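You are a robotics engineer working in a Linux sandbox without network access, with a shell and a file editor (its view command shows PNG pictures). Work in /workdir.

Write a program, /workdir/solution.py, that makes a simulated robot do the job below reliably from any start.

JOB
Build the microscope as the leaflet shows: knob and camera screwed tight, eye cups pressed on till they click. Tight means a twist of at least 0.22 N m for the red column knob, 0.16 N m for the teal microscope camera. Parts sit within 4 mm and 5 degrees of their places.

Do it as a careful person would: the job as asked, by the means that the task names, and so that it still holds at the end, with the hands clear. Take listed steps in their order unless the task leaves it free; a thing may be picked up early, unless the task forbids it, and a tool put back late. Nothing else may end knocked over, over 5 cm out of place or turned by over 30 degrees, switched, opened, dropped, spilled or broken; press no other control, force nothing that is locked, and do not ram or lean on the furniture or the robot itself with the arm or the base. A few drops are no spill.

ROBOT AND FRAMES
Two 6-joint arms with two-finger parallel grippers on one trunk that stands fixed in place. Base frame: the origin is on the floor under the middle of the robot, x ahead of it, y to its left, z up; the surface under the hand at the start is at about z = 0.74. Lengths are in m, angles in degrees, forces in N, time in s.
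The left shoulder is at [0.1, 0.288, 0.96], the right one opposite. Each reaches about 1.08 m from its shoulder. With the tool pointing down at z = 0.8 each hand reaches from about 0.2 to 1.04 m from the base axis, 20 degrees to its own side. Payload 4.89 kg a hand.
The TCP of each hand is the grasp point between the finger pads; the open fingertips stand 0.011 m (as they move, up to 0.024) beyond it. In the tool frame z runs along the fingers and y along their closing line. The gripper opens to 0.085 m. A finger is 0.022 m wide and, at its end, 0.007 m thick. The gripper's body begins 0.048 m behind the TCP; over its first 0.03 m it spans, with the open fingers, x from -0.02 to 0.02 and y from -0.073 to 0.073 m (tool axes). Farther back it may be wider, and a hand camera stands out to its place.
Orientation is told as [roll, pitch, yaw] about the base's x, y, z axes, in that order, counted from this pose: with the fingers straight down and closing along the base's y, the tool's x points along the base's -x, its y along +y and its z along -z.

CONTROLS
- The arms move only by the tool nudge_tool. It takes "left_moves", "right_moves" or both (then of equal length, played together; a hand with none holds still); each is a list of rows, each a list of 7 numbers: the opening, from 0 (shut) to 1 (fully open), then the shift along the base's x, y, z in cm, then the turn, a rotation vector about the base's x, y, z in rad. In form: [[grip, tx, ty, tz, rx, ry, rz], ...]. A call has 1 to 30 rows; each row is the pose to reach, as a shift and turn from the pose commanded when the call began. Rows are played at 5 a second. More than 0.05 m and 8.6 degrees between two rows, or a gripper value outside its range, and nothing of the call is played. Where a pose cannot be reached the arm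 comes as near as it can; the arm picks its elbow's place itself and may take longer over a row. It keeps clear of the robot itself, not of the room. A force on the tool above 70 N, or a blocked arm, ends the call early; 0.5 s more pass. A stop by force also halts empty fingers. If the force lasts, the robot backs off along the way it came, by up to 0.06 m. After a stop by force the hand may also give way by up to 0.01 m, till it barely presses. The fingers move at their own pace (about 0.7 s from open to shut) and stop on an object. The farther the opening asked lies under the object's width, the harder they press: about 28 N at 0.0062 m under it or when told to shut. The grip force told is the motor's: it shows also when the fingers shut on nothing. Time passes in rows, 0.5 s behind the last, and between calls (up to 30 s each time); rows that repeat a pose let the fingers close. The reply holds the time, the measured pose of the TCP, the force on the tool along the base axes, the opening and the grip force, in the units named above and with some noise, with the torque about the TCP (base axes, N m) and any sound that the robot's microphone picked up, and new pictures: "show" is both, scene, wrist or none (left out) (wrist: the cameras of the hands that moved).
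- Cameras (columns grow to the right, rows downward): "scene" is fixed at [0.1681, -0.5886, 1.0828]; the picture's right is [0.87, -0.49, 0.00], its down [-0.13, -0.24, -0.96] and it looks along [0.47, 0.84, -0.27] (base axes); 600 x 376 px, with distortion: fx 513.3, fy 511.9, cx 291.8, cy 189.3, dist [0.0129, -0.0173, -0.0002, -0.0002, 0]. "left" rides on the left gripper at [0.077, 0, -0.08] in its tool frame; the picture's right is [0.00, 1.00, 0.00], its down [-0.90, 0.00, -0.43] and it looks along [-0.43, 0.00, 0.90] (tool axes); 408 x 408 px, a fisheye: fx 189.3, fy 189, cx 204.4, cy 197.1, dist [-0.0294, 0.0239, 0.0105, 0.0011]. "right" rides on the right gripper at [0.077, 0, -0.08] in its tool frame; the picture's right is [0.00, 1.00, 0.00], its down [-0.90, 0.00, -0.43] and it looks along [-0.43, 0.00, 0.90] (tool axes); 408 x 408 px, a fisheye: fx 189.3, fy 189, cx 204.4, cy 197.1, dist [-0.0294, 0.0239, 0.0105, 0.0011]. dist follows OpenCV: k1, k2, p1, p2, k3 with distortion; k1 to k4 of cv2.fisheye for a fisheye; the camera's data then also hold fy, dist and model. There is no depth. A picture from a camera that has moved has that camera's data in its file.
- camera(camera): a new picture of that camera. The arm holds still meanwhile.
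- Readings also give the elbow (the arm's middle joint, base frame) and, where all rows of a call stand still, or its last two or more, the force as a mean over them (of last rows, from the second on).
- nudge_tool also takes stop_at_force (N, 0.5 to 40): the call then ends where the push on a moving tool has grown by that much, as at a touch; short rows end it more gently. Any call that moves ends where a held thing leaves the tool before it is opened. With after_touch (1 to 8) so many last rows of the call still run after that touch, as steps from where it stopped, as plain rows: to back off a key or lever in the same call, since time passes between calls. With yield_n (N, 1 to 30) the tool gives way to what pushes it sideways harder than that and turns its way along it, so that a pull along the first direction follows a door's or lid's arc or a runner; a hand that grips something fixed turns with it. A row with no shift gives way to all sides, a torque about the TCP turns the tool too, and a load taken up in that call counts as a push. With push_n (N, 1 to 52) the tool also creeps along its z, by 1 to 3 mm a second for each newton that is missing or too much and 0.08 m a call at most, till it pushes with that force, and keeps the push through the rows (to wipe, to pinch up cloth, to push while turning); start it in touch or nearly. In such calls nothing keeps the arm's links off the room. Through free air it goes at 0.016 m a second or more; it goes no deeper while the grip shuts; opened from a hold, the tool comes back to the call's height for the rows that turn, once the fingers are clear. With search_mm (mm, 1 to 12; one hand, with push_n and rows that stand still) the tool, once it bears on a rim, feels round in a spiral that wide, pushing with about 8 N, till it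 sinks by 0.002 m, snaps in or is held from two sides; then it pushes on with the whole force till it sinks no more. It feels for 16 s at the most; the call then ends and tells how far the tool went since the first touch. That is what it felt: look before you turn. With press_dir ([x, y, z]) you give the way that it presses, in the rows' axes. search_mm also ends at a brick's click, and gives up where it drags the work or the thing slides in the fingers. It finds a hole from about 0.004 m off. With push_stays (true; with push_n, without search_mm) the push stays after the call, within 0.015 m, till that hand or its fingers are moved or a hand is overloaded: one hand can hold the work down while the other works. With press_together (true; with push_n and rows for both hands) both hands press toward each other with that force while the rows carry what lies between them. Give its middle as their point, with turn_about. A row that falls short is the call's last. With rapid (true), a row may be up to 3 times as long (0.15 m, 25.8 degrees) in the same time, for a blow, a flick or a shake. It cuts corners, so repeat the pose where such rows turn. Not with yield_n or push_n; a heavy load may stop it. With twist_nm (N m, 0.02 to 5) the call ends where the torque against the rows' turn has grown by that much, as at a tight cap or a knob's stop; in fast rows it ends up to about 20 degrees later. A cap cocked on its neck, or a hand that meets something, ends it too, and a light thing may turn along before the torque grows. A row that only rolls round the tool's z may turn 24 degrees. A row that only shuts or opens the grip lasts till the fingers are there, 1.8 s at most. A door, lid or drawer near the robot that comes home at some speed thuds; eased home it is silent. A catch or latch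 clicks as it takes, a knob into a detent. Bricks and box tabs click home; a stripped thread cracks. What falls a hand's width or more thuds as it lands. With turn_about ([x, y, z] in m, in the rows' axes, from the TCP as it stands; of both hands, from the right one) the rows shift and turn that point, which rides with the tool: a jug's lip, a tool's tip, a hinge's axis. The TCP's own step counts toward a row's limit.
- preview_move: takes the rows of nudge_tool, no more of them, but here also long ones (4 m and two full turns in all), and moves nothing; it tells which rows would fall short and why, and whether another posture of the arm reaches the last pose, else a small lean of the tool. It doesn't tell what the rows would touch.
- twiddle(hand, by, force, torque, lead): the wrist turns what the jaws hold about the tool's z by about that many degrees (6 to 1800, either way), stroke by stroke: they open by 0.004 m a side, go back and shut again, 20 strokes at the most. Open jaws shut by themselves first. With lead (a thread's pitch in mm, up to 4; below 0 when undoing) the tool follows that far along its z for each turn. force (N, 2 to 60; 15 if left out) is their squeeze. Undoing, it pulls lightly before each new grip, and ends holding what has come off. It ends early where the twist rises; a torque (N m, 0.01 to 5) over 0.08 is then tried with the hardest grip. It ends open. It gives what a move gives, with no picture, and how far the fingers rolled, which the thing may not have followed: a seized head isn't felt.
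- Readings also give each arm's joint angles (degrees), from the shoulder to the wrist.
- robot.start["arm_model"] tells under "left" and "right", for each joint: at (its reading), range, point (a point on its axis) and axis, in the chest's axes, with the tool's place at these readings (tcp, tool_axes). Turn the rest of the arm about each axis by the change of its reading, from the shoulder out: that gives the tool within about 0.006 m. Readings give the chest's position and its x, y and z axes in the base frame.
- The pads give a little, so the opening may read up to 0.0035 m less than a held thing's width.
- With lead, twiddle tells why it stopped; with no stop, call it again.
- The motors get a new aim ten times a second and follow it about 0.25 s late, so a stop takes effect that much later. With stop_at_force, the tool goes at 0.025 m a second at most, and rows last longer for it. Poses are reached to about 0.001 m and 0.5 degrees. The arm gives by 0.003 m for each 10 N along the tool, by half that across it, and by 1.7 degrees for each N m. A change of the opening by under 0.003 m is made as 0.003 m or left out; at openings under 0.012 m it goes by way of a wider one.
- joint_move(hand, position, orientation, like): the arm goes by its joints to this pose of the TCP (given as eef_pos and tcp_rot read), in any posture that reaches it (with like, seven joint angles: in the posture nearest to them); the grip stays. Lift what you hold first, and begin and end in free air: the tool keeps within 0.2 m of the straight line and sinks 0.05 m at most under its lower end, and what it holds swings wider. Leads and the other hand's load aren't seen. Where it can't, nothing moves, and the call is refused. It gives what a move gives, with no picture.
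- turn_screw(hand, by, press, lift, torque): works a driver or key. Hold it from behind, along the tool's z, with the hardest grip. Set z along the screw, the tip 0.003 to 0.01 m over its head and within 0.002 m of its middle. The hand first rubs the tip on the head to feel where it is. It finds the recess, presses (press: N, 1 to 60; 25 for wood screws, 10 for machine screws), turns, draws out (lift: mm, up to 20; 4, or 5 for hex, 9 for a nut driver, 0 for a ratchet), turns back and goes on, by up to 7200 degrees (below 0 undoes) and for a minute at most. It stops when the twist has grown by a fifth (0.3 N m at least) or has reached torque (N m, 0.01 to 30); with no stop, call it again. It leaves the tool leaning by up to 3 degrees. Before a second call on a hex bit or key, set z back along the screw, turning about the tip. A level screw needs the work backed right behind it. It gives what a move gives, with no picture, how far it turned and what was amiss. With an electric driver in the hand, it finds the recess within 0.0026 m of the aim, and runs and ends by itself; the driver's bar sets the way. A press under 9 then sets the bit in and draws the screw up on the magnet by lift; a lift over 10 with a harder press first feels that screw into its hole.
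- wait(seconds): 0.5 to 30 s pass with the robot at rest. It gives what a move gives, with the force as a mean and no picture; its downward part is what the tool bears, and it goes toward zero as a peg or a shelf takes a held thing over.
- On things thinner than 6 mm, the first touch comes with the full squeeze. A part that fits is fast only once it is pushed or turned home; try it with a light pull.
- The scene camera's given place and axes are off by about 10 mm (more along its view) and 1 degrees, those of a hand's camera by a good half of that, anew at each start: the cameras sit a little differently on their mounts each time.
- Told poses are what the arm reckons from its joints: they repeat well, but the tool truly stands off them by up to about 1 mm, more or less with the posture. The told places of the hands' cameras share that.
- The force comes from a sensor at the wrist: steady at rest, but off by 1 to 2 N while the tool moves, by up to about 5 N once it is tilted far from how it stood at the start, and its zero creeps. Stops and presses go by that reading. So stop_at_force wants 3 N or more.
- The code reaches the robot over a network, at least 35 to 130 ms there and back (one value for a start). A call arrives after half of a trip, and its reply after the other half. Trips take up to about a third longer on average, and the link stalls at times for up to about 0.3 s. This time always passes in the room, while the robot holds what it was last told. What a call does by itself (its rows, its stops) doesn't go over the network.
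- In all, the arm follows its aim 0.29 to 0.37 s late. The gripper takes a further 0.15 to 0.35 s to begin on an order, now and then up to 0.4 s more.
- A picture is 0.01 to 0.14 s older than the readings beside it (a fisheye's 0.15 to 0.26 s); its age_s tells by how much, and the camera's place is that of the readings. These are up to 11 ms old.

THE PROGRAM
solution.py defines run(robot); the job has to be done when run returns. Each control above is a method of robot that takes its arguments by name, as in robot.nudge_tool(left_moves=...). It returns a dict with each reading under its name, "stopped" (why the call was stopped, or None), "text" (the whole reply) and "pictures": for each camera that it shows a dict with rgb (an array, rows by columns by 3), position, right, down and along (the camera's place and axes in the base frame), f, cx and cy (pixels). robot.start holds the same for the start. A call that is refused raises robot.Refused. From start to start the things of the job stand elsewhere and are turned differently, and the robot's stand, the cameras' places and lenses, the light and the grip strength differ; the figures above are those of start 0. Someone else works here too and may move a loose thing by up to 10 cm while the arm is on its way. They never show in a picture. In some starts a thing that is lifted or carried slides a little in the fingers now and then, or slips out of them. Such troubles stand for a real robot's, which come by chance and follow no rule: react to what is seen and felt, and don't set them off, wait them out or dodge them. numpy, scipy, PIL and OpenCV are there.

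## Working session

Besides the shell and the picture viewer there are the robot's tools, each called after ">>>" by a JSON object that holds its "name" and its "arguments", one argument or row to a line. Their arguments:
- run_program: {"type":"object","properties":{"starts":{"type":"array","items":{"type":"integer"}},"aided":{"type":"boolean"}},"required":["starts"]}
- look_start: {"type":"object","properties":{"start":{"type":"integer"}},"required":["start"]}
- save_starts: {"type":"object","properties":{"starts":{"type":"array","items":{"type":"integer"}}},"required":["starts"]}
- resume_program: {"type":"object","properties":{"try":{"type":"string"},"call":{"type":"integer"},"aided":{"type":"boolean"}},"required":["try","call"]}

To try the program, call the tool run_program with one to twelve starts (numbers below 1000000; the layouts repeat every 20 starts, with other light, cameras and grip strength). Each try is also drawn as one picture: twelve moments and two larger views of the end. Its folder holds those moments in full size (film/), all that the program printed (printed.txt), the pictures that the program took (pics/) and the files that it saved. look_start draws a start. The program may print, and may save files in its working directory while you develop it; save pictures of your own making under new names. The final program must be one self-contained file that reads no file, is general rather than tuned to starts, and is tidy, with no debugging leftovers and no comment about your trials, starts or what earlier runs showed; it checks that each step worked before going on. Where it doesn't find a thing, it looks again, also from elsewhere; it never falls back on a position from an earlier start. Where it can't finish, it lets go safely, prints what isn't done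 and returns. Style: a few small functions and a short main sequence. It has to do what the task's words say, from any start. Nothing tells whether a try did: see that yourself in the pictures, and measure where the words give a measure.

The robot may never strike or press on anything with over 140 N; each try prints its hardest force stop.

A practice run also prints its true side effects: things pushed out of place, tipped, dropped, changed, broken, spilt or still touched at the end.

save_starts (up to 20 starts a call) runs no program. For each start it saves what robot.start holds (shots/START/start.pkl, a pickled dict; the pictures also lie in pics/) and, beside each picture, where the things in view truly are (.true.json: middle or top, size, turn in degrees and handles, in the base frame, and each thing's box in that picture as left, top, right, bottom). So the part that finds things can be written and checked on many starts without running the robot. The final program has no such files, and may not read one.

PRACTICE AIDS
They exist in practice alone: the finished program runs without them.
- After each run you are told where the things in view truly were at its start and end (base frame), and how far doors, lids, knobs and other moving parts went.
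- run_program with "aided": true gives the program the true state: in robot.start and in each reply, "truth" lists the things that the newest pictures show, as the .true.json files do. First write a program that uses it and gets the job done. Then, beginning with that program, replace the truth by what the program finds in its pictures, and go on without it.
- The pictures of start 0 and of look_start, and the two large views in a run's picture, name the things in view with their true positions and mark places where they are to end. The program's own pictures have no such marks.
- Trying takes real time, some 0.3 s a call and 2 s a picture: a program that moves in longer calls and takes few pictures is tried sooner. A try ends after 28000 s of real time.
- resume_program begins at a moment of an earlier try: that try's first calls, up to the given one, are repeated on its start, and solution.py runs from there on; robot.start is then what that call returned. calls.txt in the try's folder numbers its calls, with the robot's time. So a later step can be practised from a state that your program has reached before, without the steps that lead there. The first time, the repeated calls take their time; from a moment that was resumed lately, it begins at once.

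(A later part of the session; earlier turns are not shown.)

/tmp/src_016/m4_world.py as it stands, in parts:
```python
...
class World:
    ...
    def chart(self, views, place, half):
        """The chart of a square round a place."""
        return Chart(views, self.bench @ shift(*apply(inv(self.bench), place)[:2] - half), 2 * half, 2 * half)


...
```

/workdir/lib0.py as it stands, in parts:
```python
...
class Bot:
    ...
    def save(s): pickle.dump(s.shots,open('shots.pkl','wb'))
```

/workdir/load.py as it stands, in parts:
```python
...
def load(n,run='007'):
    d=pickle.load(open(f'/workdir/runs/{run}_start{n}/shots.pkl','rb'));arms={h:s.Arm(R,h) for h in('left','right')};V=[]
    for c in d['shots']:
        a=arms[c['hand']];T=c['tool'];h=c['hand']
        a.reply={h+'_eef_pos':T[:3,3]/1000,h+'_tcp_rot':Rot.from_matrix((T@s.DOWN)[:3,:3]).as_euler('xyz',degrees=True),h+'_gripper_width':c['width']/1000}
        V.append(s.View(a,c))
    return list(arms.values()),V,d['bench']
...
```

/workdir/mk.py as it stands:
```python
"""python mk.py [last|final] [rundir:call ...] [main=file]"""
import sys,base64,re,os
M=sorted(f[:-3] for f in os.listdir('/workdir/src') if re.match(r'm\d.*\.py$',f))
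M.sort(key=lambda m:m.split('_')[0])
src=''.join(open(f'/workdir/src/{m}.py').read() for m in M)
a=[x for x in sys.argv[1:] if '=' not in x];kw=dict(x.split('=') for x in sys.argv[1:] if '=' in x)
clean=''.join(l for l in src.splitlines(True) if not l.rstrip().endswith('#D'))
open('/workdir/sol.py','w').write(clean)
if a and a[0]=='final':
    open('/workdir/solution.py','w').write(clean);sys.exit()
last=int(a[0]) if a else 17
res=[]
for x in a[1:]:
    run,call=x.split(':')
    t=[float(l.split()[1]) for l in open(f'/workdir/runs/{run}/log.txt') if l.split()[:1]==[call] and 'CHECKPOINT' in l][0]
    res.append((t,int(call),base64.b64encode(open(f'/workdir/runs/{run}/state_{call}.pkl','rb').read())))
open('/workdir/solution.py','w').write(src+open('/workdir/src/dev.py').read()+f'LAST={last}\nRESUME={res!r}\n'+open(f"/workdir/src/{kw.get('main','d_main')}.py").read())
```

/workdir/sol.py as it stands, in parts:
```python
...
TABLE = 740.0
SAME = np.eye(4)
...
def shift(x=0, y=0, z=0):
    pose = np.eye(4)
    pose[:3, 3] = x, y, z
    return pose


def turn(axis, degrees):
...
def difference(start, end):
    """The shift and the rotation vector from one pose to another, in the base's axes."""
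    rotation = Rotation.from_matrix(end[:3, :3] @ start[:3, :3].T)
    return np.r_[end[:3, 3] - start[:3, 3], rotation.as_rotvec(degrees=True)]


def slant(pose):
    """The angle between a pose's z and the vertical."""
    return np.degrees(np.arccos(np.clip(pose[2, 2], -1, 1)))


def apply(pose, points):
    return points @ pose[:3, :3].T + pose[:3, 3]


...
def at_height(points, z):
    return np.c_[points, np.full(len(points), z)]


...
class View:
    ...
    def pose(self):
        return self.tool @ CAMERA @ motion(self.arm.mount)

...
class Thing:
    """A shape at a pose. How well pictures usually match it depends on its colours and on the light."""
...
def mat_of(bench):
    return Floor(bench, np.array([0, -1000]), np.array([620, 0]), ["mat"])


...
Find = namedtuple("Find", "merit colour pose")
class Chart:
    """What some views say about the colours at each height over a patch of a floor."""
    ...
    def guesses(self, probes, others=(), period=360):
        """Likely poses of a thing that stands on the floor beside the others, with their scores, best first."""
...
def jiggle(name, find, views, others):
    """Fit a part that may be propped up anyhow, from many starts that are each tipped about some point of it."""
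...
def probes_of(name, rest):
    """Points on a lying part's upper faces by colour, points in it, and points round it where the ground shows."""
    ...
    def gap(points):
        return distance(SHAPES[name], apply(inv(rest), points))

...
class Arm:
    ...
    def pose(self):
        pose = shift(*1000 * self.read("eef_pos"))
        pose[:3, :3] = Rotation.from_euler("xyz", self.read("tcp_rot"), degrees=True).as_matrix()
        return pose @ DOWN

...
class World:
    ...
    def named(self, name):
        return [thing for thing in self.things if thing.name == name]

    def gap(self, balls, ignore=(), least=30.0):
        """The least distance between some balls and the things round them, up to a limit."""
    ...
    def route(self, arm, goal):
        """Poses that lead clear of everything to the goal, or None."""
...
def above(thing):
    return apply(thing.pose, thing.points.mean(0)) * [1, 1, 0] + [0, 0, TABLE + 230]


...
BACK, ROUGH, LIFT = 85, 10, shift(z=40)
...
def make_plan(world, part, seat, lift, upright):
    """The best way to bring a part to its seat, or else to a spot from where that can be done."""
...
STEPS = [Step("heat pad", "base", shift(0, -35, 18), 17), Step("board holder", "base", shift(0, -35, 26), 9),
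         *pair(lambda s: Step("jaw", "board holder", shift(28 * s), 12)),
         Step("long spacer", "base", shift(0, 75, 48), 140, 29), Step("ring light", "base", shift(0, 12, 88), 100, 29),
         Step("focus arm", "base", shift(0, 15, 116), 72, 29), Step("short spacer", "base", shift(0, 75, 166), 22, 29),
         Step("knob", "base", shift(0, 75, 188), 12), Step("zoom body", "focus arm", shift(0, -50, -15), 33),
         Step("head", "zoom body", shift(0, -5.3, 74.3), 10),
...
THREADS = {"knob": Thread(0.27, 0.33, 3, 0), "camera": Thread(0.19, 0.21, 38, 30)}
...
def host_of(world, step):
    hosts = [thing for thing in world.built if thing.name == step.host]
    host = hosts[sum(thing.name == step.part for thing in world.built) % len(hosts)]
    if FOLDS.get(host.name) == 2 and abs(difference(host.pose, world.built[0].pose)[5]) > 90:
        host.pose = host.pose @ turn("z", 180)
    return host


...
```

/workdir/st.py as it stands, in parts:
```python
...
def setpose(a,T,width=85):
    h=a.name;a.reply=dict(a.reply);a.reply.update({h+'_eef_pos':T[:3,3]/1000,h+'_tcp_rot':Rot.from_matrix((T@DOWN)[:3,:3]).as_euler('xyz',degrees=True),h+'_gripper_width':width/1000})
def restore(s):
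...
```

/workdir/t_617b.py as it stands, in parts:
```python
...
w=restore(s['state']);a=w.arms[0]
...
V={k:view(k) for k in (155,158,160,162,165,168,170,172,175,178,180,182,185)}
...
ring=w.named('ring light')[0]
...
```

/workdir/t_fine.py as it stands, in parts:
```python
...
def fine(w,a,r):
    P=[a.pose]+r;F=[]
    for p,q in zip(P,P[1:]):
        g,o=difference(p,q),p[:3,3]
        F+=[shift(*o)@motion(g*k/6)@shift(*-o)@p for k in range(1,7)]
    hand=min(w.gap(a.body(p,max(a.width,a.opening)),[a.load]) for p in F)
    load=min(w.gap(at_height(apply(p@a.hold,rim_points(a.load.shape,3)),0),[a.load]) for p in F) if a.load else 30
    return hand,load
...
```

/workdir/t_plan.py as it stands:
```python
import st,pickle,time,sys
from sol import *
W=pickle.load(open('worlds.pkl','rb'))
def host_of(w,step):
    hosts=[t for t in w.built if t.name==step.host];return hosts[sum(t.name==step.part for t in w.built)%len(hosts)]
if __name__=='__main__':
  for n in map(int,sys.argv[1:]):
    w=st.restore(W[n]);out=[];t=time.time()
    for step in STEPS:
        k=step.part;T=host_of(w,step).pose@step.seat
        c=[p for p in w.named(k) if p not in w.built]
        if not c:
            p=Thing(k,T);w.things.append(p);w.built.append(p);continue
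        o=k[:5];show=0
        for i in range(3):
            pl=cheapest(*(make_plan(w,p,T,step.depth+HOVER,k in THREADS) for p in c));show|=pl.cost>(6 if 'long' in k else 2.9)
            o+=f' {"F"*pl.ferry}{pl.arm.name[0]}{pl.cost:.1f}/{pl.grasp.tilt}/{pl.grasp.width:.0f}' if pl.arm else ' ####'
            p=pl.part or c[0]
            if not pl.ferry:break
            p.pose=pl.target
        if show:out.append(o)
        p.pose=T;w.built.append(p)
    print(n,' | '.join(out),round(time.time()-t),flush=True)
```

```bash
cd /workdir && export OMP_NUM_THREADS=1 OPENBLAS_NUM_THREADS=1 && cat > t_617c.py <<'E'
from t_617b import *
true=pickle.load(open('/tmp/ringpose.pkl','rb'))
views=[V[k] for k in (178,180,182,185)]
ring.pose=w.built[0].pose@STEPS[5].seat;place=above(ring)
others=[o for o in w.things if o is not ring]
near=[o for o in others[2:] if norm((o.pose[:3,3]-place)[:2])<130+o.radius]
tops=sorted(itertools.chain(*map(tops_of,near)),key=lambda f:f.pose[2,3])
print(true[:3,3],difference(SAME,true)[3:])
for floor in [mat_of(w.bench),*tops]:
    t=time.time();chart=Chart(views,floor,place,130+ring.radius)
    G=list(itertools.islice(chart.guesses(probes_of('ring light',SAME),others,360),4))
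    print(floor.pose[:3,3].round(),floor.colours,[(round(float(c),2),*p[:2,3].round().tolist(),round(difference(SAME,p)[5])) for c,p in G],round(time.time()-t,1))
    if floor.pose[2,3]>741:
        t=time.time();f=jiggle('ring light',Find(0,*G[0]),views,others);print('    jig',round(f.merit/ring.usual,2),f.pose[:3,3],slant(f.pose),round(time.time()-t,1))
E
timeout 200 python t_617c.py
```

```text
(no output)
```

```bash
cd /workdir && export OMP_NUM_THREADS=1 OPENBLAS_NUM_THREADS=1 && sed -i "s/    if floor.pose\[2,3\]>741:/    if 0:/" t_617c.py && timeout 60 python -u t_617c.py
```

```text
[699.04 248.19 787.64] [-10.23 -16.28 -83.21]
[496. 688. 740.] ['mat'] [(0.4, 686.0, 351.0, -115), (0.39, 713.0, 348.0, -115), (0.39, 614.0, 357.0, -121), (0.38, 674.0, 384.0, -58)] 1.6
[730. 251. 758.] ['mat', 'grey'] [(0.53, 735.0, 263.0, 108), (0.52, 739.0, 272.0, -101), (0.51, 770.0, 291.0, -132), (0.5, 656.0, 292.0, -12)] 1.0
[784. 426. 758.] ['mat', 'white'] [(0.38, 769.0, 400.0, -105), (0.38, 742.0, 407.0, 72), (0.37, 742.0, 398.0, -105), (0.36, 766.0, 394.0, 72)] 0.8
[696. 253. 766.] ['mat', 'white'] [(0.0, 765.0, 139.0, 87), (0.0, 765.0, 139.0, 87), (0.0, 765.0, 139.0, 87), (0.0, 765.0, 139.0, 87)] 0.9
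[695. 253. 778.] ['mat', 'blue'] [(0.47, 677.0, 252.0, 20), (0.46, 716.0, 256.0, -24), (0.44, 698.0, 251.0, 133), (0.43, 666.0, 277.0, -24)] 0.8
[805. 247. 788.] ['mat', 'grey'] [(0.34, 786.0, 275.0, 70), (0.33, 779.0, 269.0, 20), (0.31, 786.0, 275.0, -151), (0.3, 777.0, 227.0, 146)] 0.8
[829. 425. 790.] ['mat', 'white'] [(0.32, 823.0, 399.0, 104), (0.31, 820.0, 411.0, -66), (0.28, 832.0, 404.0, -112), (0.28, 824.0, 435.0, 72)] 0.8
[552. 331. 814.] ['mat', 'white'] [(0.32, 563.0, 302.0, 154), (0.29, 584.0, 335.0, -99), (0.28, 555.0, 297.0, 104), (0.28, 575.0, 311.0, -93)] 0.7
```

```bash
cd /workdir && export OMP_NUM_THREADS=1 OPENBLAS_NUM_THREADS=1 && cat > t_fine2.py <<'E'
import st,pickle,time,sys
from sol import *
from t_plan import W,host_of
sys.argv,seed=sys.argv[:1],int(sys.argv[1])
from t_fine import fine
rng=np.random.default_rng(seed);t0=time.time();N=0;G=[]
while time.time()-t0<170:
    n=int(rng.integers(1,20));w=st.restore(W[n]);last=int(rng.choice([4,5,5,5,6,6,7,8,9,10,11,15,16]))
    for i,step in enumerate(STEPS[:last+1]):
        k=step.part;T=host_of(w,step).pose@step.seat
        c=[p for p in w.named(k) if p not in w.built]
        if not c:p=Thing(k,T);w.things.append(p);c=[p]
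        p=c[0]
        if i<last:p.pose=T;w.built.append(p)
    for _ in range(50):
        pose=shift(*(w.built[0].pose[:2,3]+rng.uniform([-220,-280],[100,280])),TABLE)@turn('z',rng.uniform(0,360))
        if w.gap(at_height(apply(pose,p.points),0),[p,w.room[0]])>12 and apply(inv(w.bench)@pose,p.points)[:,0].min()>0:break
    else:continue
    p.pose=pose;H=step.depth+step.hover
    pl=make_plan(w,p,T,H,k in THREADS)
    if not pl.arm:print(n,k,'no plan');continue
    a=pl.arm;st.setpose(a,LIFT@pl.source@pl.grasp.tool,pl.grasp.width);a.opening=0;a.load=p;a.hold=inv(pl.grasp.tool)
    r=w.route(a,(LIFT@pl.target if pl.ferry else pl.target@shift(z=H))@pl.grasp.tool);N+=1
    if not r:print(n,k,'NOWAY');continue
    g=fine(w,a,r);G.append(min(g))
    if min(g)<6:print(n,k,pl.ferry,np.round(g,1),flush=True)
print(N,np.percentile(G,[0,5,25,50]))
E
(timeout 230 python t_fine2.py 1 > a1.txt 2>&1 &) ; timeout 230 python t_fine2.py 2 > a2.txt 2>&1; sleep 8; cat a1.txt a2.txt
```

```text
9 focus arm False [7.7 2.9]
40 [ 2.93  9.4  14.04 15.73]
50 [ 7.72  9.45 14.26 16.05]
```

```bash
cd /workdir && python mk.py final && diff final_039.py solution.py; python -m pyflakes solution.py 2>/dev/null; cp solution.py final_041.py
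```

```text
1390,1391c1390,1392
< # A part, the part that takes it, its seat in that one's frame, and how deep it goes in.
< Step = namedtuple("Step", "part host seat depth")
---
> # A part, the part that takes it, its seat in that one's frame, how deep it goes in, and how high it hovers before.
> # The parts that go on the column hover higher, to pass over the stud on its top.
> Step = namedtuple("Step", "part host seat depth hover", defaults=[16])
1394,1395c1395,1396
<          Step("long spacer", "base", shift(0, 75, 48), 140), Step("ring light", "base", shift(0, 12, 88), 100),
<          Step("focus arm", "base", shift(0, 15, 116), 72), Step("short spacer", "base", shift(0, 75, 166), 22),
---
>          Step("long spacer", "base", shift(0, 75, 48), 140, 29), Step("ring light", "base", shift(0, 12, 88), 100, 29),
>          Step("focus arm", "base", shift(0, 15, 116), 72, 29), Step("short spacer", "base", shift(0, 75, 166), 22, 29),
1401d1401
< HOVER = 16
1418c1418
< def aim(world, arm, host, seat, depth):
---
> def aim(world, arm, step, host, seat):
1420c1420
<     world.go(arm, host.pose @ seat @ shift(z=depth + HOVER) @ inv(arm.hold))
---
>     world.go(arm, host.pose @ seat @ shift(z=step.depth + step.hover) @ inv(arm.hold))
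1432c1432
<     for z in depth + HOVER - 2, depth + 2:
---
>     for z in step.depth + step.hover - 2, step.depth + 2:
1507c1507
<     slide(arm, shift(*2 * HOVER * seat[:3, 2]) @ arm.pose, 4)
---
>     slide(arm, shift(*32 * seat[:3, 2]) @ arm.pose, 4)
1567c1567
<         lower(arm, seat, step.depth + HOVER, 4, 15)
---
>         lower(arm, seat, step.depth + step.hover, 4, 15)
1604c1604
<     stuck = stuck and any(is_propped(world, part) for part in parts)
---
>     stuck, lift = stuck and any(is_propped(world, part) for part in parts), step.depth + step.hover
1606c1606
<         plan = cheapest(*(planner(world, part, seat, step.depth + HOVER, part.name in THREADS) for part in parts))
---
>         plan = cheapest(*(planner(world, part, seat, lift, part.name in THREADS) for part in parts))
1625c1625
<     return fit_load(world, arm, step, aim(world, arm, host, inv(host.pose) @ target, step.depth))
---
>     return fit_load(world, arm, step, aim(world, arm, step, host, inv(host.pose) @ target))
```

>>> {"name": "run_program", "arguments": {
  "starts": [717,716,714,706,700,702,707,711,718,719]
}}

```text
start 717: the program ran to its end; ended at 1012 s after 404 calls; force stops 0; side effects: none; picture: runs/041_start717/film.png
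truly, at the start (base frame, m): microscope base middle [0.729, 0.251, 0.84], turned -93.0 degrees; white heat pad middle [0.875, 0.051, 0.744], turned -66.0 degrees; blue board holder middle [0.612, 0.621, 0.746], turned 174.0 degrees; beige jaw middle [0.854, 0.599, 0.752], turned -90.0 degrees; beige jaw middle [0.582, 0.487, 0.752], turned 134.0 degrees; long spacer middle [0.546, 0.182, 0.76], turned -111.0 degrees; ring light middle [0.767, 0.524, 0.754], turned -89.0 degrees; focus arm middle [0.785, 0.426, 0.765], turned -91.0 degrees; short spacer middle [0.663, 0.097, 0.751], turned -27.0 degrees; zoom body middle [0.552, 0.331, 0.782], turned -146.0 degrees; binocular head middle [0.942, -0.115, 0.77], turned 80.0 degrees; eyepiece middle [0.71, -0.126, 0.764], turned -68.0 degrees; eyepiece middle [0.756, 0.014, 0.764], turned 28.0 degrees; camera adapter middle [0.897, 0.199, 0.761], turned -167.0 degrees; red column knob middle [0.731, 0.112, 0.748], turned 35.0 degrees; rubber eye cup middle [0.842, -0.095, 0.747], turned -27.0 degrees
truly, at the end (base frame, m): microscope base middle [0.729, 0.251, 0.84], turned -93.0 degrees; white heat pad middle [0.694, 0.253, 0.762], turned 87.0 degrees; blue board holder middle [0.694, 0.253, 0.772], turned 87.0 degrees; beige jaw middle [0.695, 0.28, 0.778], turned -93.0 degrees; beige jaw middle [0.692, 0.225, 0.778], turned 87.0 degrees; long spacer middle [0.804, 0.247, 0.808], turned -93.0 degrees; ring light middle [0.741, 0.25, 0.842], turned -93.0 degrees; focus arm middle [0.744, 0.25, 0.881], turned -93.0 degrees; short spacer middle [0.804, 0.247, 0.917], turned -3.0 degrees; binocular head middle [0.689, 0.254, 0.945], turned -93.0 degrees; eyepiece middle [0.657, 0.224, 0.972], turned -46.0 degrees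; eyepiece middle [0.66, 0.286, 0.972], turned 46.0 degrees; red column knob middle [0.804, 0.247, 0.936], turned -46.0 degrees; rubber eye cup middle [0.648, 0.287, 0.993], turned -20.0 degrees; rubber eye cup middle [0.644, 0.225, 0.994], turned 70.0 degrees; teal microscope camera middle [0.713, 0.252, 1.004], turned -93.0 degrees
The microscope is built.

start 716: the program ran to its end; ended at 949 s after 346 calls; force stops 0; side effects: none; picture: runs/041_start716/film.png
truly, at the start (base frame, m): microscope base middle [0.757, 0.297, 0.84], turned -95.0 degrees; white heat pad middle [0.922, 0.1, 0.744], turned -93.0 degrees; blue board holder middle [0.647, 0.473, 0.746], turned -22.0 degrees; beige jaw middle [0.741, 0.666, 0.752], turned -54.0 degrees; beige jaw middle [0.615, 0.613, 0.752], turned -92.0 degrees; long spacer middle [0.936, 0.286, 0.76], turned -95.0 degrees; ring light middle [0.778, 0.592, 0.754], turned -87.0 degrees; focus arm middle [0.83, 0.46, 0.765], turned -101.0 degrees; short spacer middle [0.799, -0.07, 0.751], turned -21.0 degrees; zoom body middle [0.761, 0.133, 0.782], turned 124.0 degrees; binocular head middle [0.913, -0.064, 0.77], turned -155.0 degrees; eyepiece middle [0.858, 0.081, 0.764], turned 32.0 degrees; eyepiece middle [0.63, 0.055, 0.764], turned -20.0 degrees; camera adapter middle [0.643, 0.148, 0.761], turned 72.0 degrees; red column knob middle [0.58, 0.112, 0.748], turned 161.0 degrees; rubber eye cup middle [0.556, -0.023, 0.747], turned -126.0 degrees
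truly, at the end (base frame, m): microscope base middle [0.757, 0.297, 0.84], turned -95.0 degrees; white heat pad middle [0.723, 0.3, 0.762], turned -95.0 degrees; blue board holder middle [0.723, 0.3, 0.772], turned 86.0 degrees; beige jaw middle [0.725, 0.328, 0.778], turned 86.0 degrees; beige jaw middle [0.721, 0.272, 0.778], turned -94.0 degrees; long spacer middle [0.832, 0.291, 0.808], turned -5.0 degrees; ring light middle [0.769, 0.296, 0.842], turned -95.0 degrees; focus arm middle [0.773, 0.296, 0.881], turned -95.0 degrees; short spacer middle [0.833, 0.291, 0.917], turned -5.0 degrees; zoom body middle [0.723, 0.3, 0.883], turned -95.0 degrees; binocular head middle [0.717, 0.301, 0.945], turned -94.0 degrees; eyepiece middle [0.684, 0.272, 0.972], turned 45.0 degrees; eyepiece middle [0.689, 0.334, 0.972], turned 6.0 degrees; camera adapter middle [0.643, 0.148, 0.761], turned 72.0 degrees; red column knob middle [0.832, 0.291, 0.936], turned 103.0 degrees; rubber eye cup middle [0.672, 0.273, 0.993], turned -103.0 degrees
eye cup: the eye cup is not on its eyepiece
Stopped, as the eye cup is out of reach. Not fitted: eye cup, adapter, camera

start 714: the program ran to its end; ended at 1111 s after 460 calls; force stops 0; side effects: none; picture: runs/041_start714/film.png
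truly, at the start (base frame, m): microscope base middle [0.575, 0.292, 0.84], turned -90.0 degrees; white heat pad middle [0.547, -0.046, 0.744], turned -172.0 degrees; blue board holder middle [0.513, 0.455, 0.746], turned 94.0 degrees; beige jaw middle [0.421, 0.584, 0.752], turned -110.0 degrees; beige jaw middle [0.437, 0.458, 0.752], turned 56.0 degrees; long spacer middle [0.423, -0.062, 0.76], turned 31.0 degrees; ring light middle [0.7, 0.656, 0.754], turned -110.0 degrees; focus arm middle [0.667, 0.502, 0.765], turned 116.0 degrees; short spacer middle [0.387, 0.023, 0.751], turned 61.0 degrees; zoom body middle [0.623, 0.13, 0.782], turned -81.0 degrees; binocular head middle [0.668, 0.001, 0.77], turned -92.0 degrees; eyepiece middle [0.424, 0.368, 0.764], turned 73.0 degrees; eyepiece middle [0.549, 0.106, 0.764], turned -22.0 degrees; camera adapter middle [0.406, 0.207, 0.761], turned -170.0 degrees; red column knob middle [0.445, 0.137, 0.748], turned -49.0 degrees; rubber eye cup middle [0.462, 0.04, 0.747], turned -33.0 degrees
truly, at the end (base frame, m): microscope base middle [0.575, 0.292, 0.84], turned -90.0 degrees; white heat pad middle [0.54, 0.293, 0.762], turned -90.0 degrees; blue board holder middle [0.541, 0.292, 0.772], turned 90.0 degrees; beige jaw middle [0.541, 0.265, 0.778], turned 90.0 degrees; long spacer middle [0.65, 0.292, 0.808], turned 90.0 degrees; ring light middle [0.587, 0.292, 0.842], turned -90.0 degrees; focus arm middle [0.59, 0.292, 0.881], turned -90.0 degrees; short spacer middle [0.65, 0.292, 0.917], turned 90.0 degrees; zoom body middle [0.541, 0.292, 0.883], turned 90.0 degrees; binocular head middle [0.535, 0.292, 0.945], turned -90.0 degrees; eyepiece middle [0.505, 0.261, 0.972], turned 63.0 degrees;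 eyepiece middle [0.504, 0.323, 0.972], turned 10.0 degrees; camera adapter middle [0.559, 0.292, 0.969], turned -164.0 degrees; red column knob middle [0.65, 0.292, 0.936], turned 90.0 degrees; rubber eye cup middle [0.492, 0.323, 0.994], turned 0.0 degrees; rubber eye cup middle [0.492, 0.261, 0.994], turned -144.0 degrees
jaw: the hand did not get hold of the jaw
The microscope is built.

start 706: the program ran to its end; ended at 977 s after 411 calls; force stops 0; side effects: none; picture: runs/041_start706/film.png
truly, at the start (base frame, m): microscope base middle [0.708, 0.337, 0.84], turned -92.0 degrees; white heat pad middle [0.81, 0.126, 0.744], turned -86.0 degrees; blue board holder middle [0.609, 0.626, 0.746], turned -164.0 degrees; beige jaw middle [0.566, 0.728, 0.752], turned -95.0 degrees; beige jaw middle [0.497, 0.591, 0.752], turned -166.0 degrees; long spacer middle [0.729, 0.145, 0.76], turned -94.0 degrees; ring light middle [0.808, 0.677, 0.754], turned -177.0 degrees; focus arm middle [0.676, 0.511, 0.765], turned 99.0 degrees; short spacer middle [0.672, 0.038, 0.751], turned -89.0 degrees; zoom body middle [0.535, 0.41, 0.782], turned -80.0 degrees; binocular head middle [0.847, -0.017, 0.77], turned -76.0 degrees; eyepiece middle [0.646, 0.102, 0.764], turned 10.0 degrees; eyepiece middle [0.553, 0.1, 0.764], turned 58.0 degrees; camera adapter middle [0.497, 0.139, 0.761], turned 146.0 degrees; red column knob middle [0.732, 0.054, 0.748], turned 98.0 degrees; rubber eye cup middle [0.561, -0.084, 0.747], turned -101.0 degrees
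truly, at the end (base frame, m): microscope base middle [0.708, 0.337, 0.84], turned -92.0 degrees; white heat pad middle [0.673, 0.338, 0.762], turned 88.0 degrees; blue board holder middle [0.673, 0.338, 0.772], turned -92.0 degrees; beige jaw middle [0.674, 0.365, 0.778], turned -92.0 degrees; beige jaw middle [0.671, 0.31, 0.778], turned 89.0 degrees; ring light middle [0.72, 0.337, 0.842], turned -92.0 degrees; focus arm middle [0.723, 0.336, 0.881], turned -92.0 degrees; short spacer middle [0.783, 0.334, 0.917], turned -2.0 degrees; zoom body middle [0.673, 0.337, 0.883], turned -92.0 degrees; binocular head middle [0.667, 0.338, 0.945], turned -92.0 degrees; eyepiece middle [0.636, 0.308, 0.972], turned 25.0 degrees; eyepiece middle [0.638, 0.37, 0.972], turned 86.0 degrees; red column knob middle [0.783, 0.334, 0.936], turned 36.0 degrees; rubber eye cup middle [0.623, 0.308, 0.994], turned -80.0 degrees; rubber eye cup middle [0.626, 0.37, 0.994], turned -54.0 degrees; teal microscope camera middle [0.692, 0.337, 1.005], turned 88.0 degrees
The microscope is built.

start 700: the program ran to its end; ended at 1309 s after 498 calls; force stops 0; side effects: none; picture: runs/041_start700/film.png
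truly, at the start (base frame, m): microscope base middle [0.675, 0.242, 0.84], turned -90.0 degrees; white heat pad middle [0.78, 0.055, 0.744], turned -96.0 degrees; blue board holder middle [0.551, 0.409, 0.746], turned -31.0 degrees; beige jaw middle [0.743, 0.645, 0.752], turned 121.0 degrees; beige jaw middle [0.542, 0.534, 0.752], turned -46.0 degrees; long spacer middle [0.668, -0.056, 0.76], turned -36.0 degrees; ring light middle [0.717, 0.558, 0.754], turned -84.0 degrees; focus arm middle [0.727, 0.408, 0.765], turned -73.0 degrees; short spacer middle [0.598, 0.11, 0.751], turned 127.0 degrees; zoom body middle [0.688, 0.044, 0.782], turned -125.0 degrees; binocular head middle [0.859, -0.09, 0.77], turned 105.0 degrees; eyepiece middle [0.83, 0.282, 0.764], turned 171.0 degrees; eyepiece middle [0.758, -0.045, 0.764], turned 26.0 degrees; camera adapter middle [0.506, -0.09, 0.761], turned 7.0 degrees; red column knob middle [0.528, 0.032, 0.748], turned -89.0 degrees; rubber eye cup middle [0.6, -0.168, 0.747], turned 172.0 degrees
truly, at the end (base frame, m): microscope base middle [0.675, 0.242, 0.84], turned -90.0 degrees; white heat pad middle [0.64, 0.242, 0.762], turned 90.0 degrees; blue board holder middle [0.64, 0.243, 0.772], turned -90.0 degrees; beige jaw middle [0.641, 0.271, 0.778], turned 90.0 degrees; beige jaw middle [0.64, 0.215, 0.778], turned -90.0 degrees; long spacer middle [0.75, 0.242, 0.808], turned -90.0 degrees; ring light middle [0.687, 0.243, 0.842], turned -90.0 degrees; focus arm middle [0.69, 0.242, 0.881], turned -90.0 degrees; short spacer middle [0.75, 0.242, 0.917], turned 180.0 degrees; zoom body middle [0.641, 0.242, 0.883], turned 90.0 degrees; binocular head middle [0.635, 0.243, 0.945], turned -90.0 degrees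; eyepiece middle [0.604, 0.273, 0.972], turned -174.0 degrees; eyepiece middle [0.604, 0.212, 0.972], turned 46.0 degrees; red column knob middle [0.75, 0.242, 0.936], turned -154.0 degrees; rubber eye cup middle [0.592, 0.273, 0.994], turned 12.0 degrees; rubber eye cup middle [0.592, 0.212, 0.994], turned -179.0 degrees
board holder: the board holder slipped out of the hand
long spacer: something is not as it was
eye cup: the eye cup slipped out of the hand
eye cup: the eye cup slipped out of the hand
The microscope is built.

start 702: the program ran to its end; ended at 306 s after 103 calls; force stops 0; side effects: none; picture: runs/041_start702/film.png
truly, at the start (base frame, m): microscope base middle [0.719, 0.249, 0.84], turned -95.0 degrees; white heat pad middle [0.859, 0.079, 0.744], turned 35.0 degrees; blue board holder middle [0.624, 0.533, 0.746], turned 49.0 degrees; beige jaw middle [0.723, 0.561, 0.752], turned -178.0 degrees; beige jaw middle [0.617, 0.638, 0.752], turned -178.0 degrees; long spacer middle [0.578, 0.406, 0.76], turned 53.0 degrees; ring light middle [0.844, 0.564, 0.754], turned 179.0 degrees; focus arm middle [0.738, 0.408, 0.765], turned -87.0 degrees; short spacer middle [0.589, 0.112, 0.751], turned -134.0 degrees; zoom body middle [0.582, 0.024, 0.782], turned 173.0 degrees; binocular head middle [0.947, -0.124, 0.77], turned 41.0 degrees; eyepiece middle [0.683, -0.044, 0.764], turned -142.0 degrees; eyepiece middle [0.557, -0.121, 0.764], turned -119.0 degrees; camera adapter middle [0.761, 0.047, 0.761], turned 1.0 degrees; red column knob middle [0.83, -0.148, 0.748], turned -158.0 degrees; rubber eye cup middle [0.542, 0.18, 0.747], turned 119.0 degrees
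truly, at the end (base frame, m): microscope base middle [0.719, 0.249, 0.84], turned -95.0 degrees; white heat pad middle [0.684, 0.251, 0.762], turned 85.0 degrees; blue board holder middle [0.683, 0.252, 0.772], turned 85.0 degrees; beige jaw middle [0.681, 0.224, 0.778], turned 85.0 degrees; beige jaw middle [0.682, 0.588, 0.748], turned 7.0 degrees; long spacer middle [0.578, 0.406, 0.76], turned 53.0 degrees; ring light middle [0.844, 0.564, 0.754], turned 179.0 degrees; focus arm middle [0.738, 0.408, 0.765], turned -87.0 degrees; short spacer middle [0.589, 0.112, 0.751], turned -134.0 degrees; zoom body middle [0.582, 0.024, 0.782], turned 173.0 degrees; binocular head middle [0.947, -0.124, 0.77], turned 41.0 degrees; eyepiece middle [0.683, -0.044, 0.764], turned -142.0 degrees; eyepiece middle [0.557, -0.121, 0.764], turned -119.0 degrees; camera adapter middle [0.761, 0.047, 0.761], turned 1.0 degrees; red column knob middle [0.83, -0.148, 0.748], turned -158.0 degrees; rubber eye cup middle [0.542, 0.18, 0.747], turned 119.0 degrees
jaw: the jaw slipped out of the hand
Stopped, as the jaw is out of reach. Not fitted: jaw, long spacer, ring light, focus arm, short spacer, knob, zoom body, head, eyepiece, eyepiece, eye cup, eye cup, adapter, camera

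start 707: the program ran to its end; ended at 1055 s after 443 calls; force stops 0; side effects: none; picture: runs/041_start707/film.png
truly, at the start (base frame, m): microscope base middle [0.806, 0.38, 0.84], turned -88.0 degrees; white heat pad middle [0.833, 0.128, 0.744], turned -94.0 degrees; blue board holder middle [0.598, 0.453, 0.746], turned -82.0 degrees; beige jaw middle [0.627, 0.627, 0.752], turned 173.0 degrees; beige jaw middle [0.634, 0.696, 0.752], turned -55.0 degrees; long spacer middle [0.708, 0.195, 0.76], turned -131.0 degrees; ring light middle [0.859, 0.689, 0.754], turned -152.0 degrees; focus arm middle [0.73, 0.54, 0.765], turned -94.0 degrees; short spacer middle [0.711, -0.067, 0.751], turned 77.0 degrees; zoom body middle [0.632, 0.311, 0.782], turned 63.0 degrees; binocular head middle [1.034, 0.03, 0.77], turned 157.0 degrees; eyepiece middle [0.744, 0.111, 0.764], turned 55.0 degrees; eyepiece middle [0.604, 0.136, 0.764], turned 167.0 degrees; camera adapter middle [0.931, 0.105, 0.761], turned 98.0 degrees; red column knob middle [0.78, -0.051, 0.748], turned 73.0 degrees; rubber eye cup middle [0.665, 0.097, 0.747], turned -35.0 degrees
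truly, at the end (base frame, m): microscope base middle [0.806, 0.38, 0.84], turned -88.0 degrees; white heat pad middle [0.771, 0.378, 0.762], turned 92.0 degrees; blue board holder middle [0.771, 0.378, 0.772], turned -88.0 degrees; beige jaw middle [0.771, 0.35, 0.778], turned 92.0 degrees; beige jaw middle [0.77, 0.406, 0.778], turned 92.0 degrees; long spacer middle [0.881, 0.382, 0.808], turned -178.0 degrees; ring light middle [0.818, 0.38, 0.842], turned -88.0 degrees; focus arm middle [0.821, 0.38, 0.881], turned -88.0 degrees; short spacer middle [0.881, 0.382, 0.917], turned -177.0 degrees; zoom body middle [0.771, 0.377, 0.883], turned 92.0 degrees; binocular head middle [0.765, 0.377, 0.945], turned -88.0 degrees; eyepiece middle [0.734, 0.406, 0.972], turned 89.0 degrees; eyepiece middle [0.736, 0.344, 0.972], turned -178.0 degrees; camera adapter middle [0.79, 0.378, 0.969], turned -104.0 degrees; red column knob middle [0.881, 0.382, 0.936], turned 8.0 degrees; rubber eye cup middle [0.724, 0.344, 0.993], turned -16.0 degrees
The microscope is built.

start 711: the program ran to its end; ended at 999 s after 419 calls; force stops 0; side effects: none; picture: runs/041_start711/film.png
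truly, at the start (base frame, m): microscope base middle [0.557, 0.348, 0.84], turned -92.0 degrees; white heat pad middle [0.723, 0.191, 0.744], turned -87.0 degrees; blue board holder middle [0.442, 0.546, 0.746], turned 97.0 degrees; beige jaw middle [0.425, 0.719, 0.752], turned -43.0 degrees; beige jaw middle [0.389, 0.434, 0.752], turned -168.0 degrees; long spacer middle [0.476, 0.163, 0.76], turned -153.0 degrees; ring light middle [0.571, 0.668, 0.754], turned 88.0 degrees; focus arm middle [0.578, 0.559, 0.765], turned -100.0 degrees; short spacer middle [0.388, 0.137, 0.751], turned 3.0 degrees; zoom body middle [0.613, 0.181, 0.782], turned -89.0 degrees; binocular head middle [0.788, 0.004, 0.77], turned -35.0 degrees; eyepiece middle [0.641, 0.081, 0.764], turned -30.0 degrees; eyepiece middle [0.534, 0.18, 0.764], turned -173.0 degrees; camera adapter middle [0.417, -0.012, 0.761], turned -86.0 degrees; red column knob middle [0.524, 0.007, 0.748], turned -174.0 degrees; rubber eye cup middle [0.377, 0.23, 0.747], turned -116.0 degrees
truly, at the end (base frame, m): microscope base middle [0.557, 0.348, 0.84], turned -92.0 degrees; white heat pad middle [0.522, 0.35, 0.762], turned 88.0 degrees; blue board holder middle [0.522, 0.349, 0.772], turned 88.0 degrees; beige jaw middle [0.521, 0.321, 0.778], turned -92.0 degrees; beige jaw middle [0.523, 0.377, 0.778], turned 88.0 degrees; long spacer middle [0.632, 0.345, 0.808], turned -92.0 degrees; ring light middle [0.569, 0.348, 0.841], turned -92.0 degrees; focus arm middle [0.572, 0.348, 0.88], turned -92.0 degrees; short spacer middle [0.631, 0.345, 0.917], turned -2.0 degrees; zoom body middle [0.522, 0.35, 0.882], turned 88.0 degrees; binocular head middle [0.515, 0.35, 0.944], turned -92.0 degrees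; eyepiece middle [0.483, 0.32, 0.97], turned -2.0 degrees; eyepiece middle [0.486, 0.382, 0.97], turned -126.0 degrees; camera adapter middle [0.54, 0.349, 0.968], turned -68.0 degrees; red column knob middle [0.632, 0.345, 0.936], turned 133.0 degrees; rubber eye cup middle [0.47, 0.321, 0.992], turned -93.0 degrees
The microscope is built.

start 718: the program ran to its end; ended at 1007 s after 411 calls; force stops 0; side effects: none; picture: runs/041_start718/film.png
truly, at the start (base frame, m): microscope base middle [0.484, 0.399, 0.84], turned -92.0 degrees; white heat pad middle [0.712, 0.206, 0.744], turned -92.0 degrees; blue board holder middle [0.445, 0.679, 0.746], turned -147.0 degrees; beige jaw middle [0.706, 0.469, 0.752], turned -94.0 degrees; beige jaw middle [0.424, 0.56, 0.752], turned -116.0 degrees; long spacer middle [0.477, 0.265, 0.76], turned 158.0 degrees; ring light middle [0.76, 0.743, 0.754], turned 57.0 degrees; focus arm middle [0.659, 0.596, 0.765], turned 80.0 degrees; short spacer middle [0.413, 0.066, 0.751], turned 169.0 degrees; zoom body middle [0.586, 0.213, 0.782], turned -18.0 degrees; binocular head middle [0.667, 0.076, 0.77], turned -88.0 degrees; eyepiece middle [0.698, 0.404, 0.764], turned 146.0 degrees; eyepiece middle [0.71, 0.304, 0.764], turned 9.0 degrees; camera adapter middle [0.835, 0.095, 0.761], turned -72.0 degrees; red column knob middle [0.544, 0.069, 0.748], turned -16.0 degrees; rubber eye cup middle [0.779, 0.035, 0.747], turned 57.0 degrees
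truly, at the end (base frame, m): microscope base middle [0.484, 0.399, 0.84], turned -92.0 degrees; white heat pad middle [0.45, 0.4, 0.762], turned 88.0 degrees; blue board holder middle [0.449, 0.401, 0.772], turned -92.0 degrees; beige jaw middle [0.448, 0.373, 0.778], turned -92.0 degrees; long spacer middle [0.559, 0.397, 0.808], turned 178.0 degrees; ring light middle [0.496, 0.399, 0.842], turned -92.0 degrees; focus arm middle [0.5, 0.399, 0.881], turned -92.0 degrees; short spacer middle [0.56, 0.396, 0.917], turned 178.0 degrees; zoom body middle [0.45, 0.4, 0.883], turned 88.0 degrees; binocular head middle [0.444, 0.401, 0.945], turned -92.0 degrees; eyepiece middle [0.415, 0.432, 0.972], turned -175.0 degrees; eyepiece middle [0.413, 0.371, 0.972], turned 42.0 degrees; camera adapter middle [0.468, 0.399, 0.969], turned 22.0 degrees; red column knob middle [0.559, 0.397, 0.936], turned -42.0 degrees; rubber eye cup middle [0.402, 0.433, 0.993], turned 74.0 degrees; rubber eye cup middle [0.4, 0.371, 0.993], turned 109.0 degrees
The microscope is built.

start 719: the program ran to its end; ended at 1282 s after 495 calls; force stops 0; side effects: none; picture: runs/041_start719/film.png
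truly, at the start (base frame, m): microscope base middle [0.766, 0.245, 0.84], turned -94.0 degrees; white heat pad middle [1.034, -0.012, 0.744], turned -75.0 degrees; blue board holder middle [0.578, 0.39, 0.746], turned 116.0 degrees; beige jaw middle [0.631, 0.547, 0.752], turned 36.0 degrees; beige jaw middle [0.623, 0.279, 0.752], turned -8.0 degrees; long spacer middle [0.54, 0.224, 0.76], turned -45.0 degrees; ring light middle [0.81, 0.55, 0.754], turned -21.0 degrees; focus arm middle [0.737, 0.393, 0.765], turned -89.0 degrees; short spacer middle [0.639, -0.102, 0.751], turned -83.0 degrees; zoom body middle [0.69, 0.059, 0.782], turned -111.0 degrees; binocular head middle [0.811, -0.058, 0.77], turned 85.0 degrees; eyepiece middle [0.825, -0.169, 0.764], turned 61.0 degrees; eyepiece middle [0.695, -0.1, 0.764], turned 63.0 degrees; camera adapter middle [0.603, 0.215, 0.761], turned -18.0 degrees; red column knob middle [0.608, 0.134, 0.748], turned -7.0 degrees; rubber eye cup middle [0.833, 0.045, 0.747], turned 47.0 degrees
truly, at the end (base frame, m): microscope base middle [0.766, 0.245, 0.84], turned -94.0 degrees; white heat pad middle [0.731, 0.247, 0.762], turned 86.0 degrees; blue board holder middle [0.731, 0.247, 0.772], turned -94.0 degrees; beige jaw middle [0.733, 0.274, 0.778], turned 86.0 degrees; beige jaw middle [0.73, 0.219, 0.778], turned -93.0 degrees; long spacer middle [0.84, 0.239, 0.808], turned -94.0 degrees; ring light middle [0.778, 0.244, 0.842], turned -94.0 degrees; focus arm middle [0.781, 0.244, 0.881], turned -94.0 degrees; short spacer middle [0.841, 0.239, 0.917], turned -94.0 degrees; zoom body middle [0.732, 0.247, 0.883], turned -94.0 degrees; binocular head middle [0.725, 0.248, 0.945], turned -94.0 degrees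; eyepiece middle [0.697, 0.28, 0.972], turned 101.0 degrees; eyepiece middle [0.693, 0.219, 0.972], turned 103.0 degrees; red column knob middle [0.841, 0.24, 0.936], turned -70.0 degrees; rubber eye cup middle [0.685, 0.281, 0.994], turned 134.0 degrees; rubber eye cup middle [0.681, 0.219, 0.994], turned -143.0 degrees
jaw: the jaw slipped out of the hand
eye cup: the eye cup slipped out of the hand
The microscope is built.
```

```bash
cd /workdir && python - <<'E'
from PIL import Image,ImageDraw
import glob,os
def pics(s):
    f=[x for x in glob.glob(f'runs/041_start{s}/pics/*.png') if 'scene' not in x];f.sort(key=lambda x:int(os.path.basename(x).split('_')[0]));return f
a,b=pics(716),pics(702)
print([os.path.basename(x)[:-4] for x in a[-24:]],[os.path.basename(x)[:-4] for x in b[-10:]])
for name,f in(('a',a[-20:]),('b',b[-8:])):
    W=Image.new('RGB',(408*4,408*((len(f)+3)//4)))
    for i,x in enumerate(f):
        m=Image.open(x).convert('RGB').point(lambda v:int(255*(v/255)**.7));ImageDraw.Draw(m).text((4,4),os.path.basename(x),fill='yellow');W.paste(m,(408*(i%4),408*(i//4)))
    W.save(f'v/{name}.png')
E
tail -62 runs/041_start716/calls.txt | tr '\n' ';'; echo; tail -25 runs/041_start702/calls.txt | tr '\n' ';'
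```

```text
['293_left', '295_left', '302_left', '308_left', '310_left', '317_left', '323_left', '325_left', '331_left', '342_left', '344_left', '350_left', '362_left', '364_left', '366_left', '369_left', '371_left', '373_left', '376_left', '379_left', '382_left', '384_left', '386_left', '389_left'] ['097_left', '099_left', '101_left', '103_left', '107_left', '110_left', '118_left', '120_left', '124_left', '126_left']
285 744.1 s camera;286 745.6 s nudge_tool;287 749.1 s nudge_tool;288 750.7 s nudge_tool;289 752.3 s nudge_tool;290 756.5 s nudge_tool;291 756.7 s camera;292 759.2 s nudge_tool;293 760.6 s nudge_tool;294 764.2 s nudge_tool;295 766.2 s nudge_tool;296 768.2 s nudge_tool;297 769.5 s nudge_tool;298 770.9 s nudge_tool;299 774.2 s nudge_tool;300 776.0 s nudge_tool;301 776.1 s camera;302 781.3 s nudge_tool;303 781.4 s camera;304 783.2 s nudge_tool;305 786.8 s nudge_tool;306 788.4 s nudge_tool;307 789.9 s nudge_tool;308 795.0 s nudge_tool;309 795.2 s camera;310 797.9 s nudge_tool;311 799.4 s nudge_tool;312 803.0 s nudge_tool;313 804.6 s nudge_tool;314 806.5 s nudge_tool;315 808.1 s nudge_tool;316 809.5 s nudge_tool;317 813.3 s nudge_tool;318 815.3 s nudge_tool;319 817.7 s nudge_tool;320 817.8 s camera;321 822.0 s nudge_tool;322 822.2 s camera;323 825.8 s nudge_tool;324 825.9 s camera;325 832.8 s nudge_tool;326 835.1 s nudge_tool;327 835.3 s camera;328 840.8 s nudge_tool;329 840.9 s camera;330 845.8 s nudge_tool;331 845.9 s camera;332 849.6 s nudge_tool;333 849.8 s camera;334 857.1 s nudge_tool;335 860.0 s nudge_tool;336 860.0 s camera;337 894.4 s nudge_tool;338 894.5 s camera;339 899.7 s nudge_tool;340 899.8 s camera;341 904.1 s nudge_tool;342 904.3 s camera;343 911.6 s nudge_tool;344 914.4 s nudge_tool;345 914.6 s camera;346 948.7 s nudge_tool;
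79 226.5 s camera;80 230.7 s nudge_tool;81 230.8 s camera;82 234.4 s nudge_tool;83 234.5 s camera;84 241.3 s nudge_tool;85 243.6 s nudge_tool;86 243.7 s camera;87 255.5 s nudge_tool;88 255.6 s camera;89 257.4 s nudge_tool;90 260.9 s nudge_tool;91 262.5 s nudge_tool;92 264.0 s nudge_tool;93 266.2 s nudge_tool;94 269.6 s nudge_tool;95 269.6 s camera;96 273.9 s nudge_tool;97 274.0 s camera;98 280.9 s nudge_tool;99 284.2 s nudge_tool;100 284.3 s camera;101 289.0 s nudge_tool;102 289.0 s camera;103 306.0 s nudge_tool;
```

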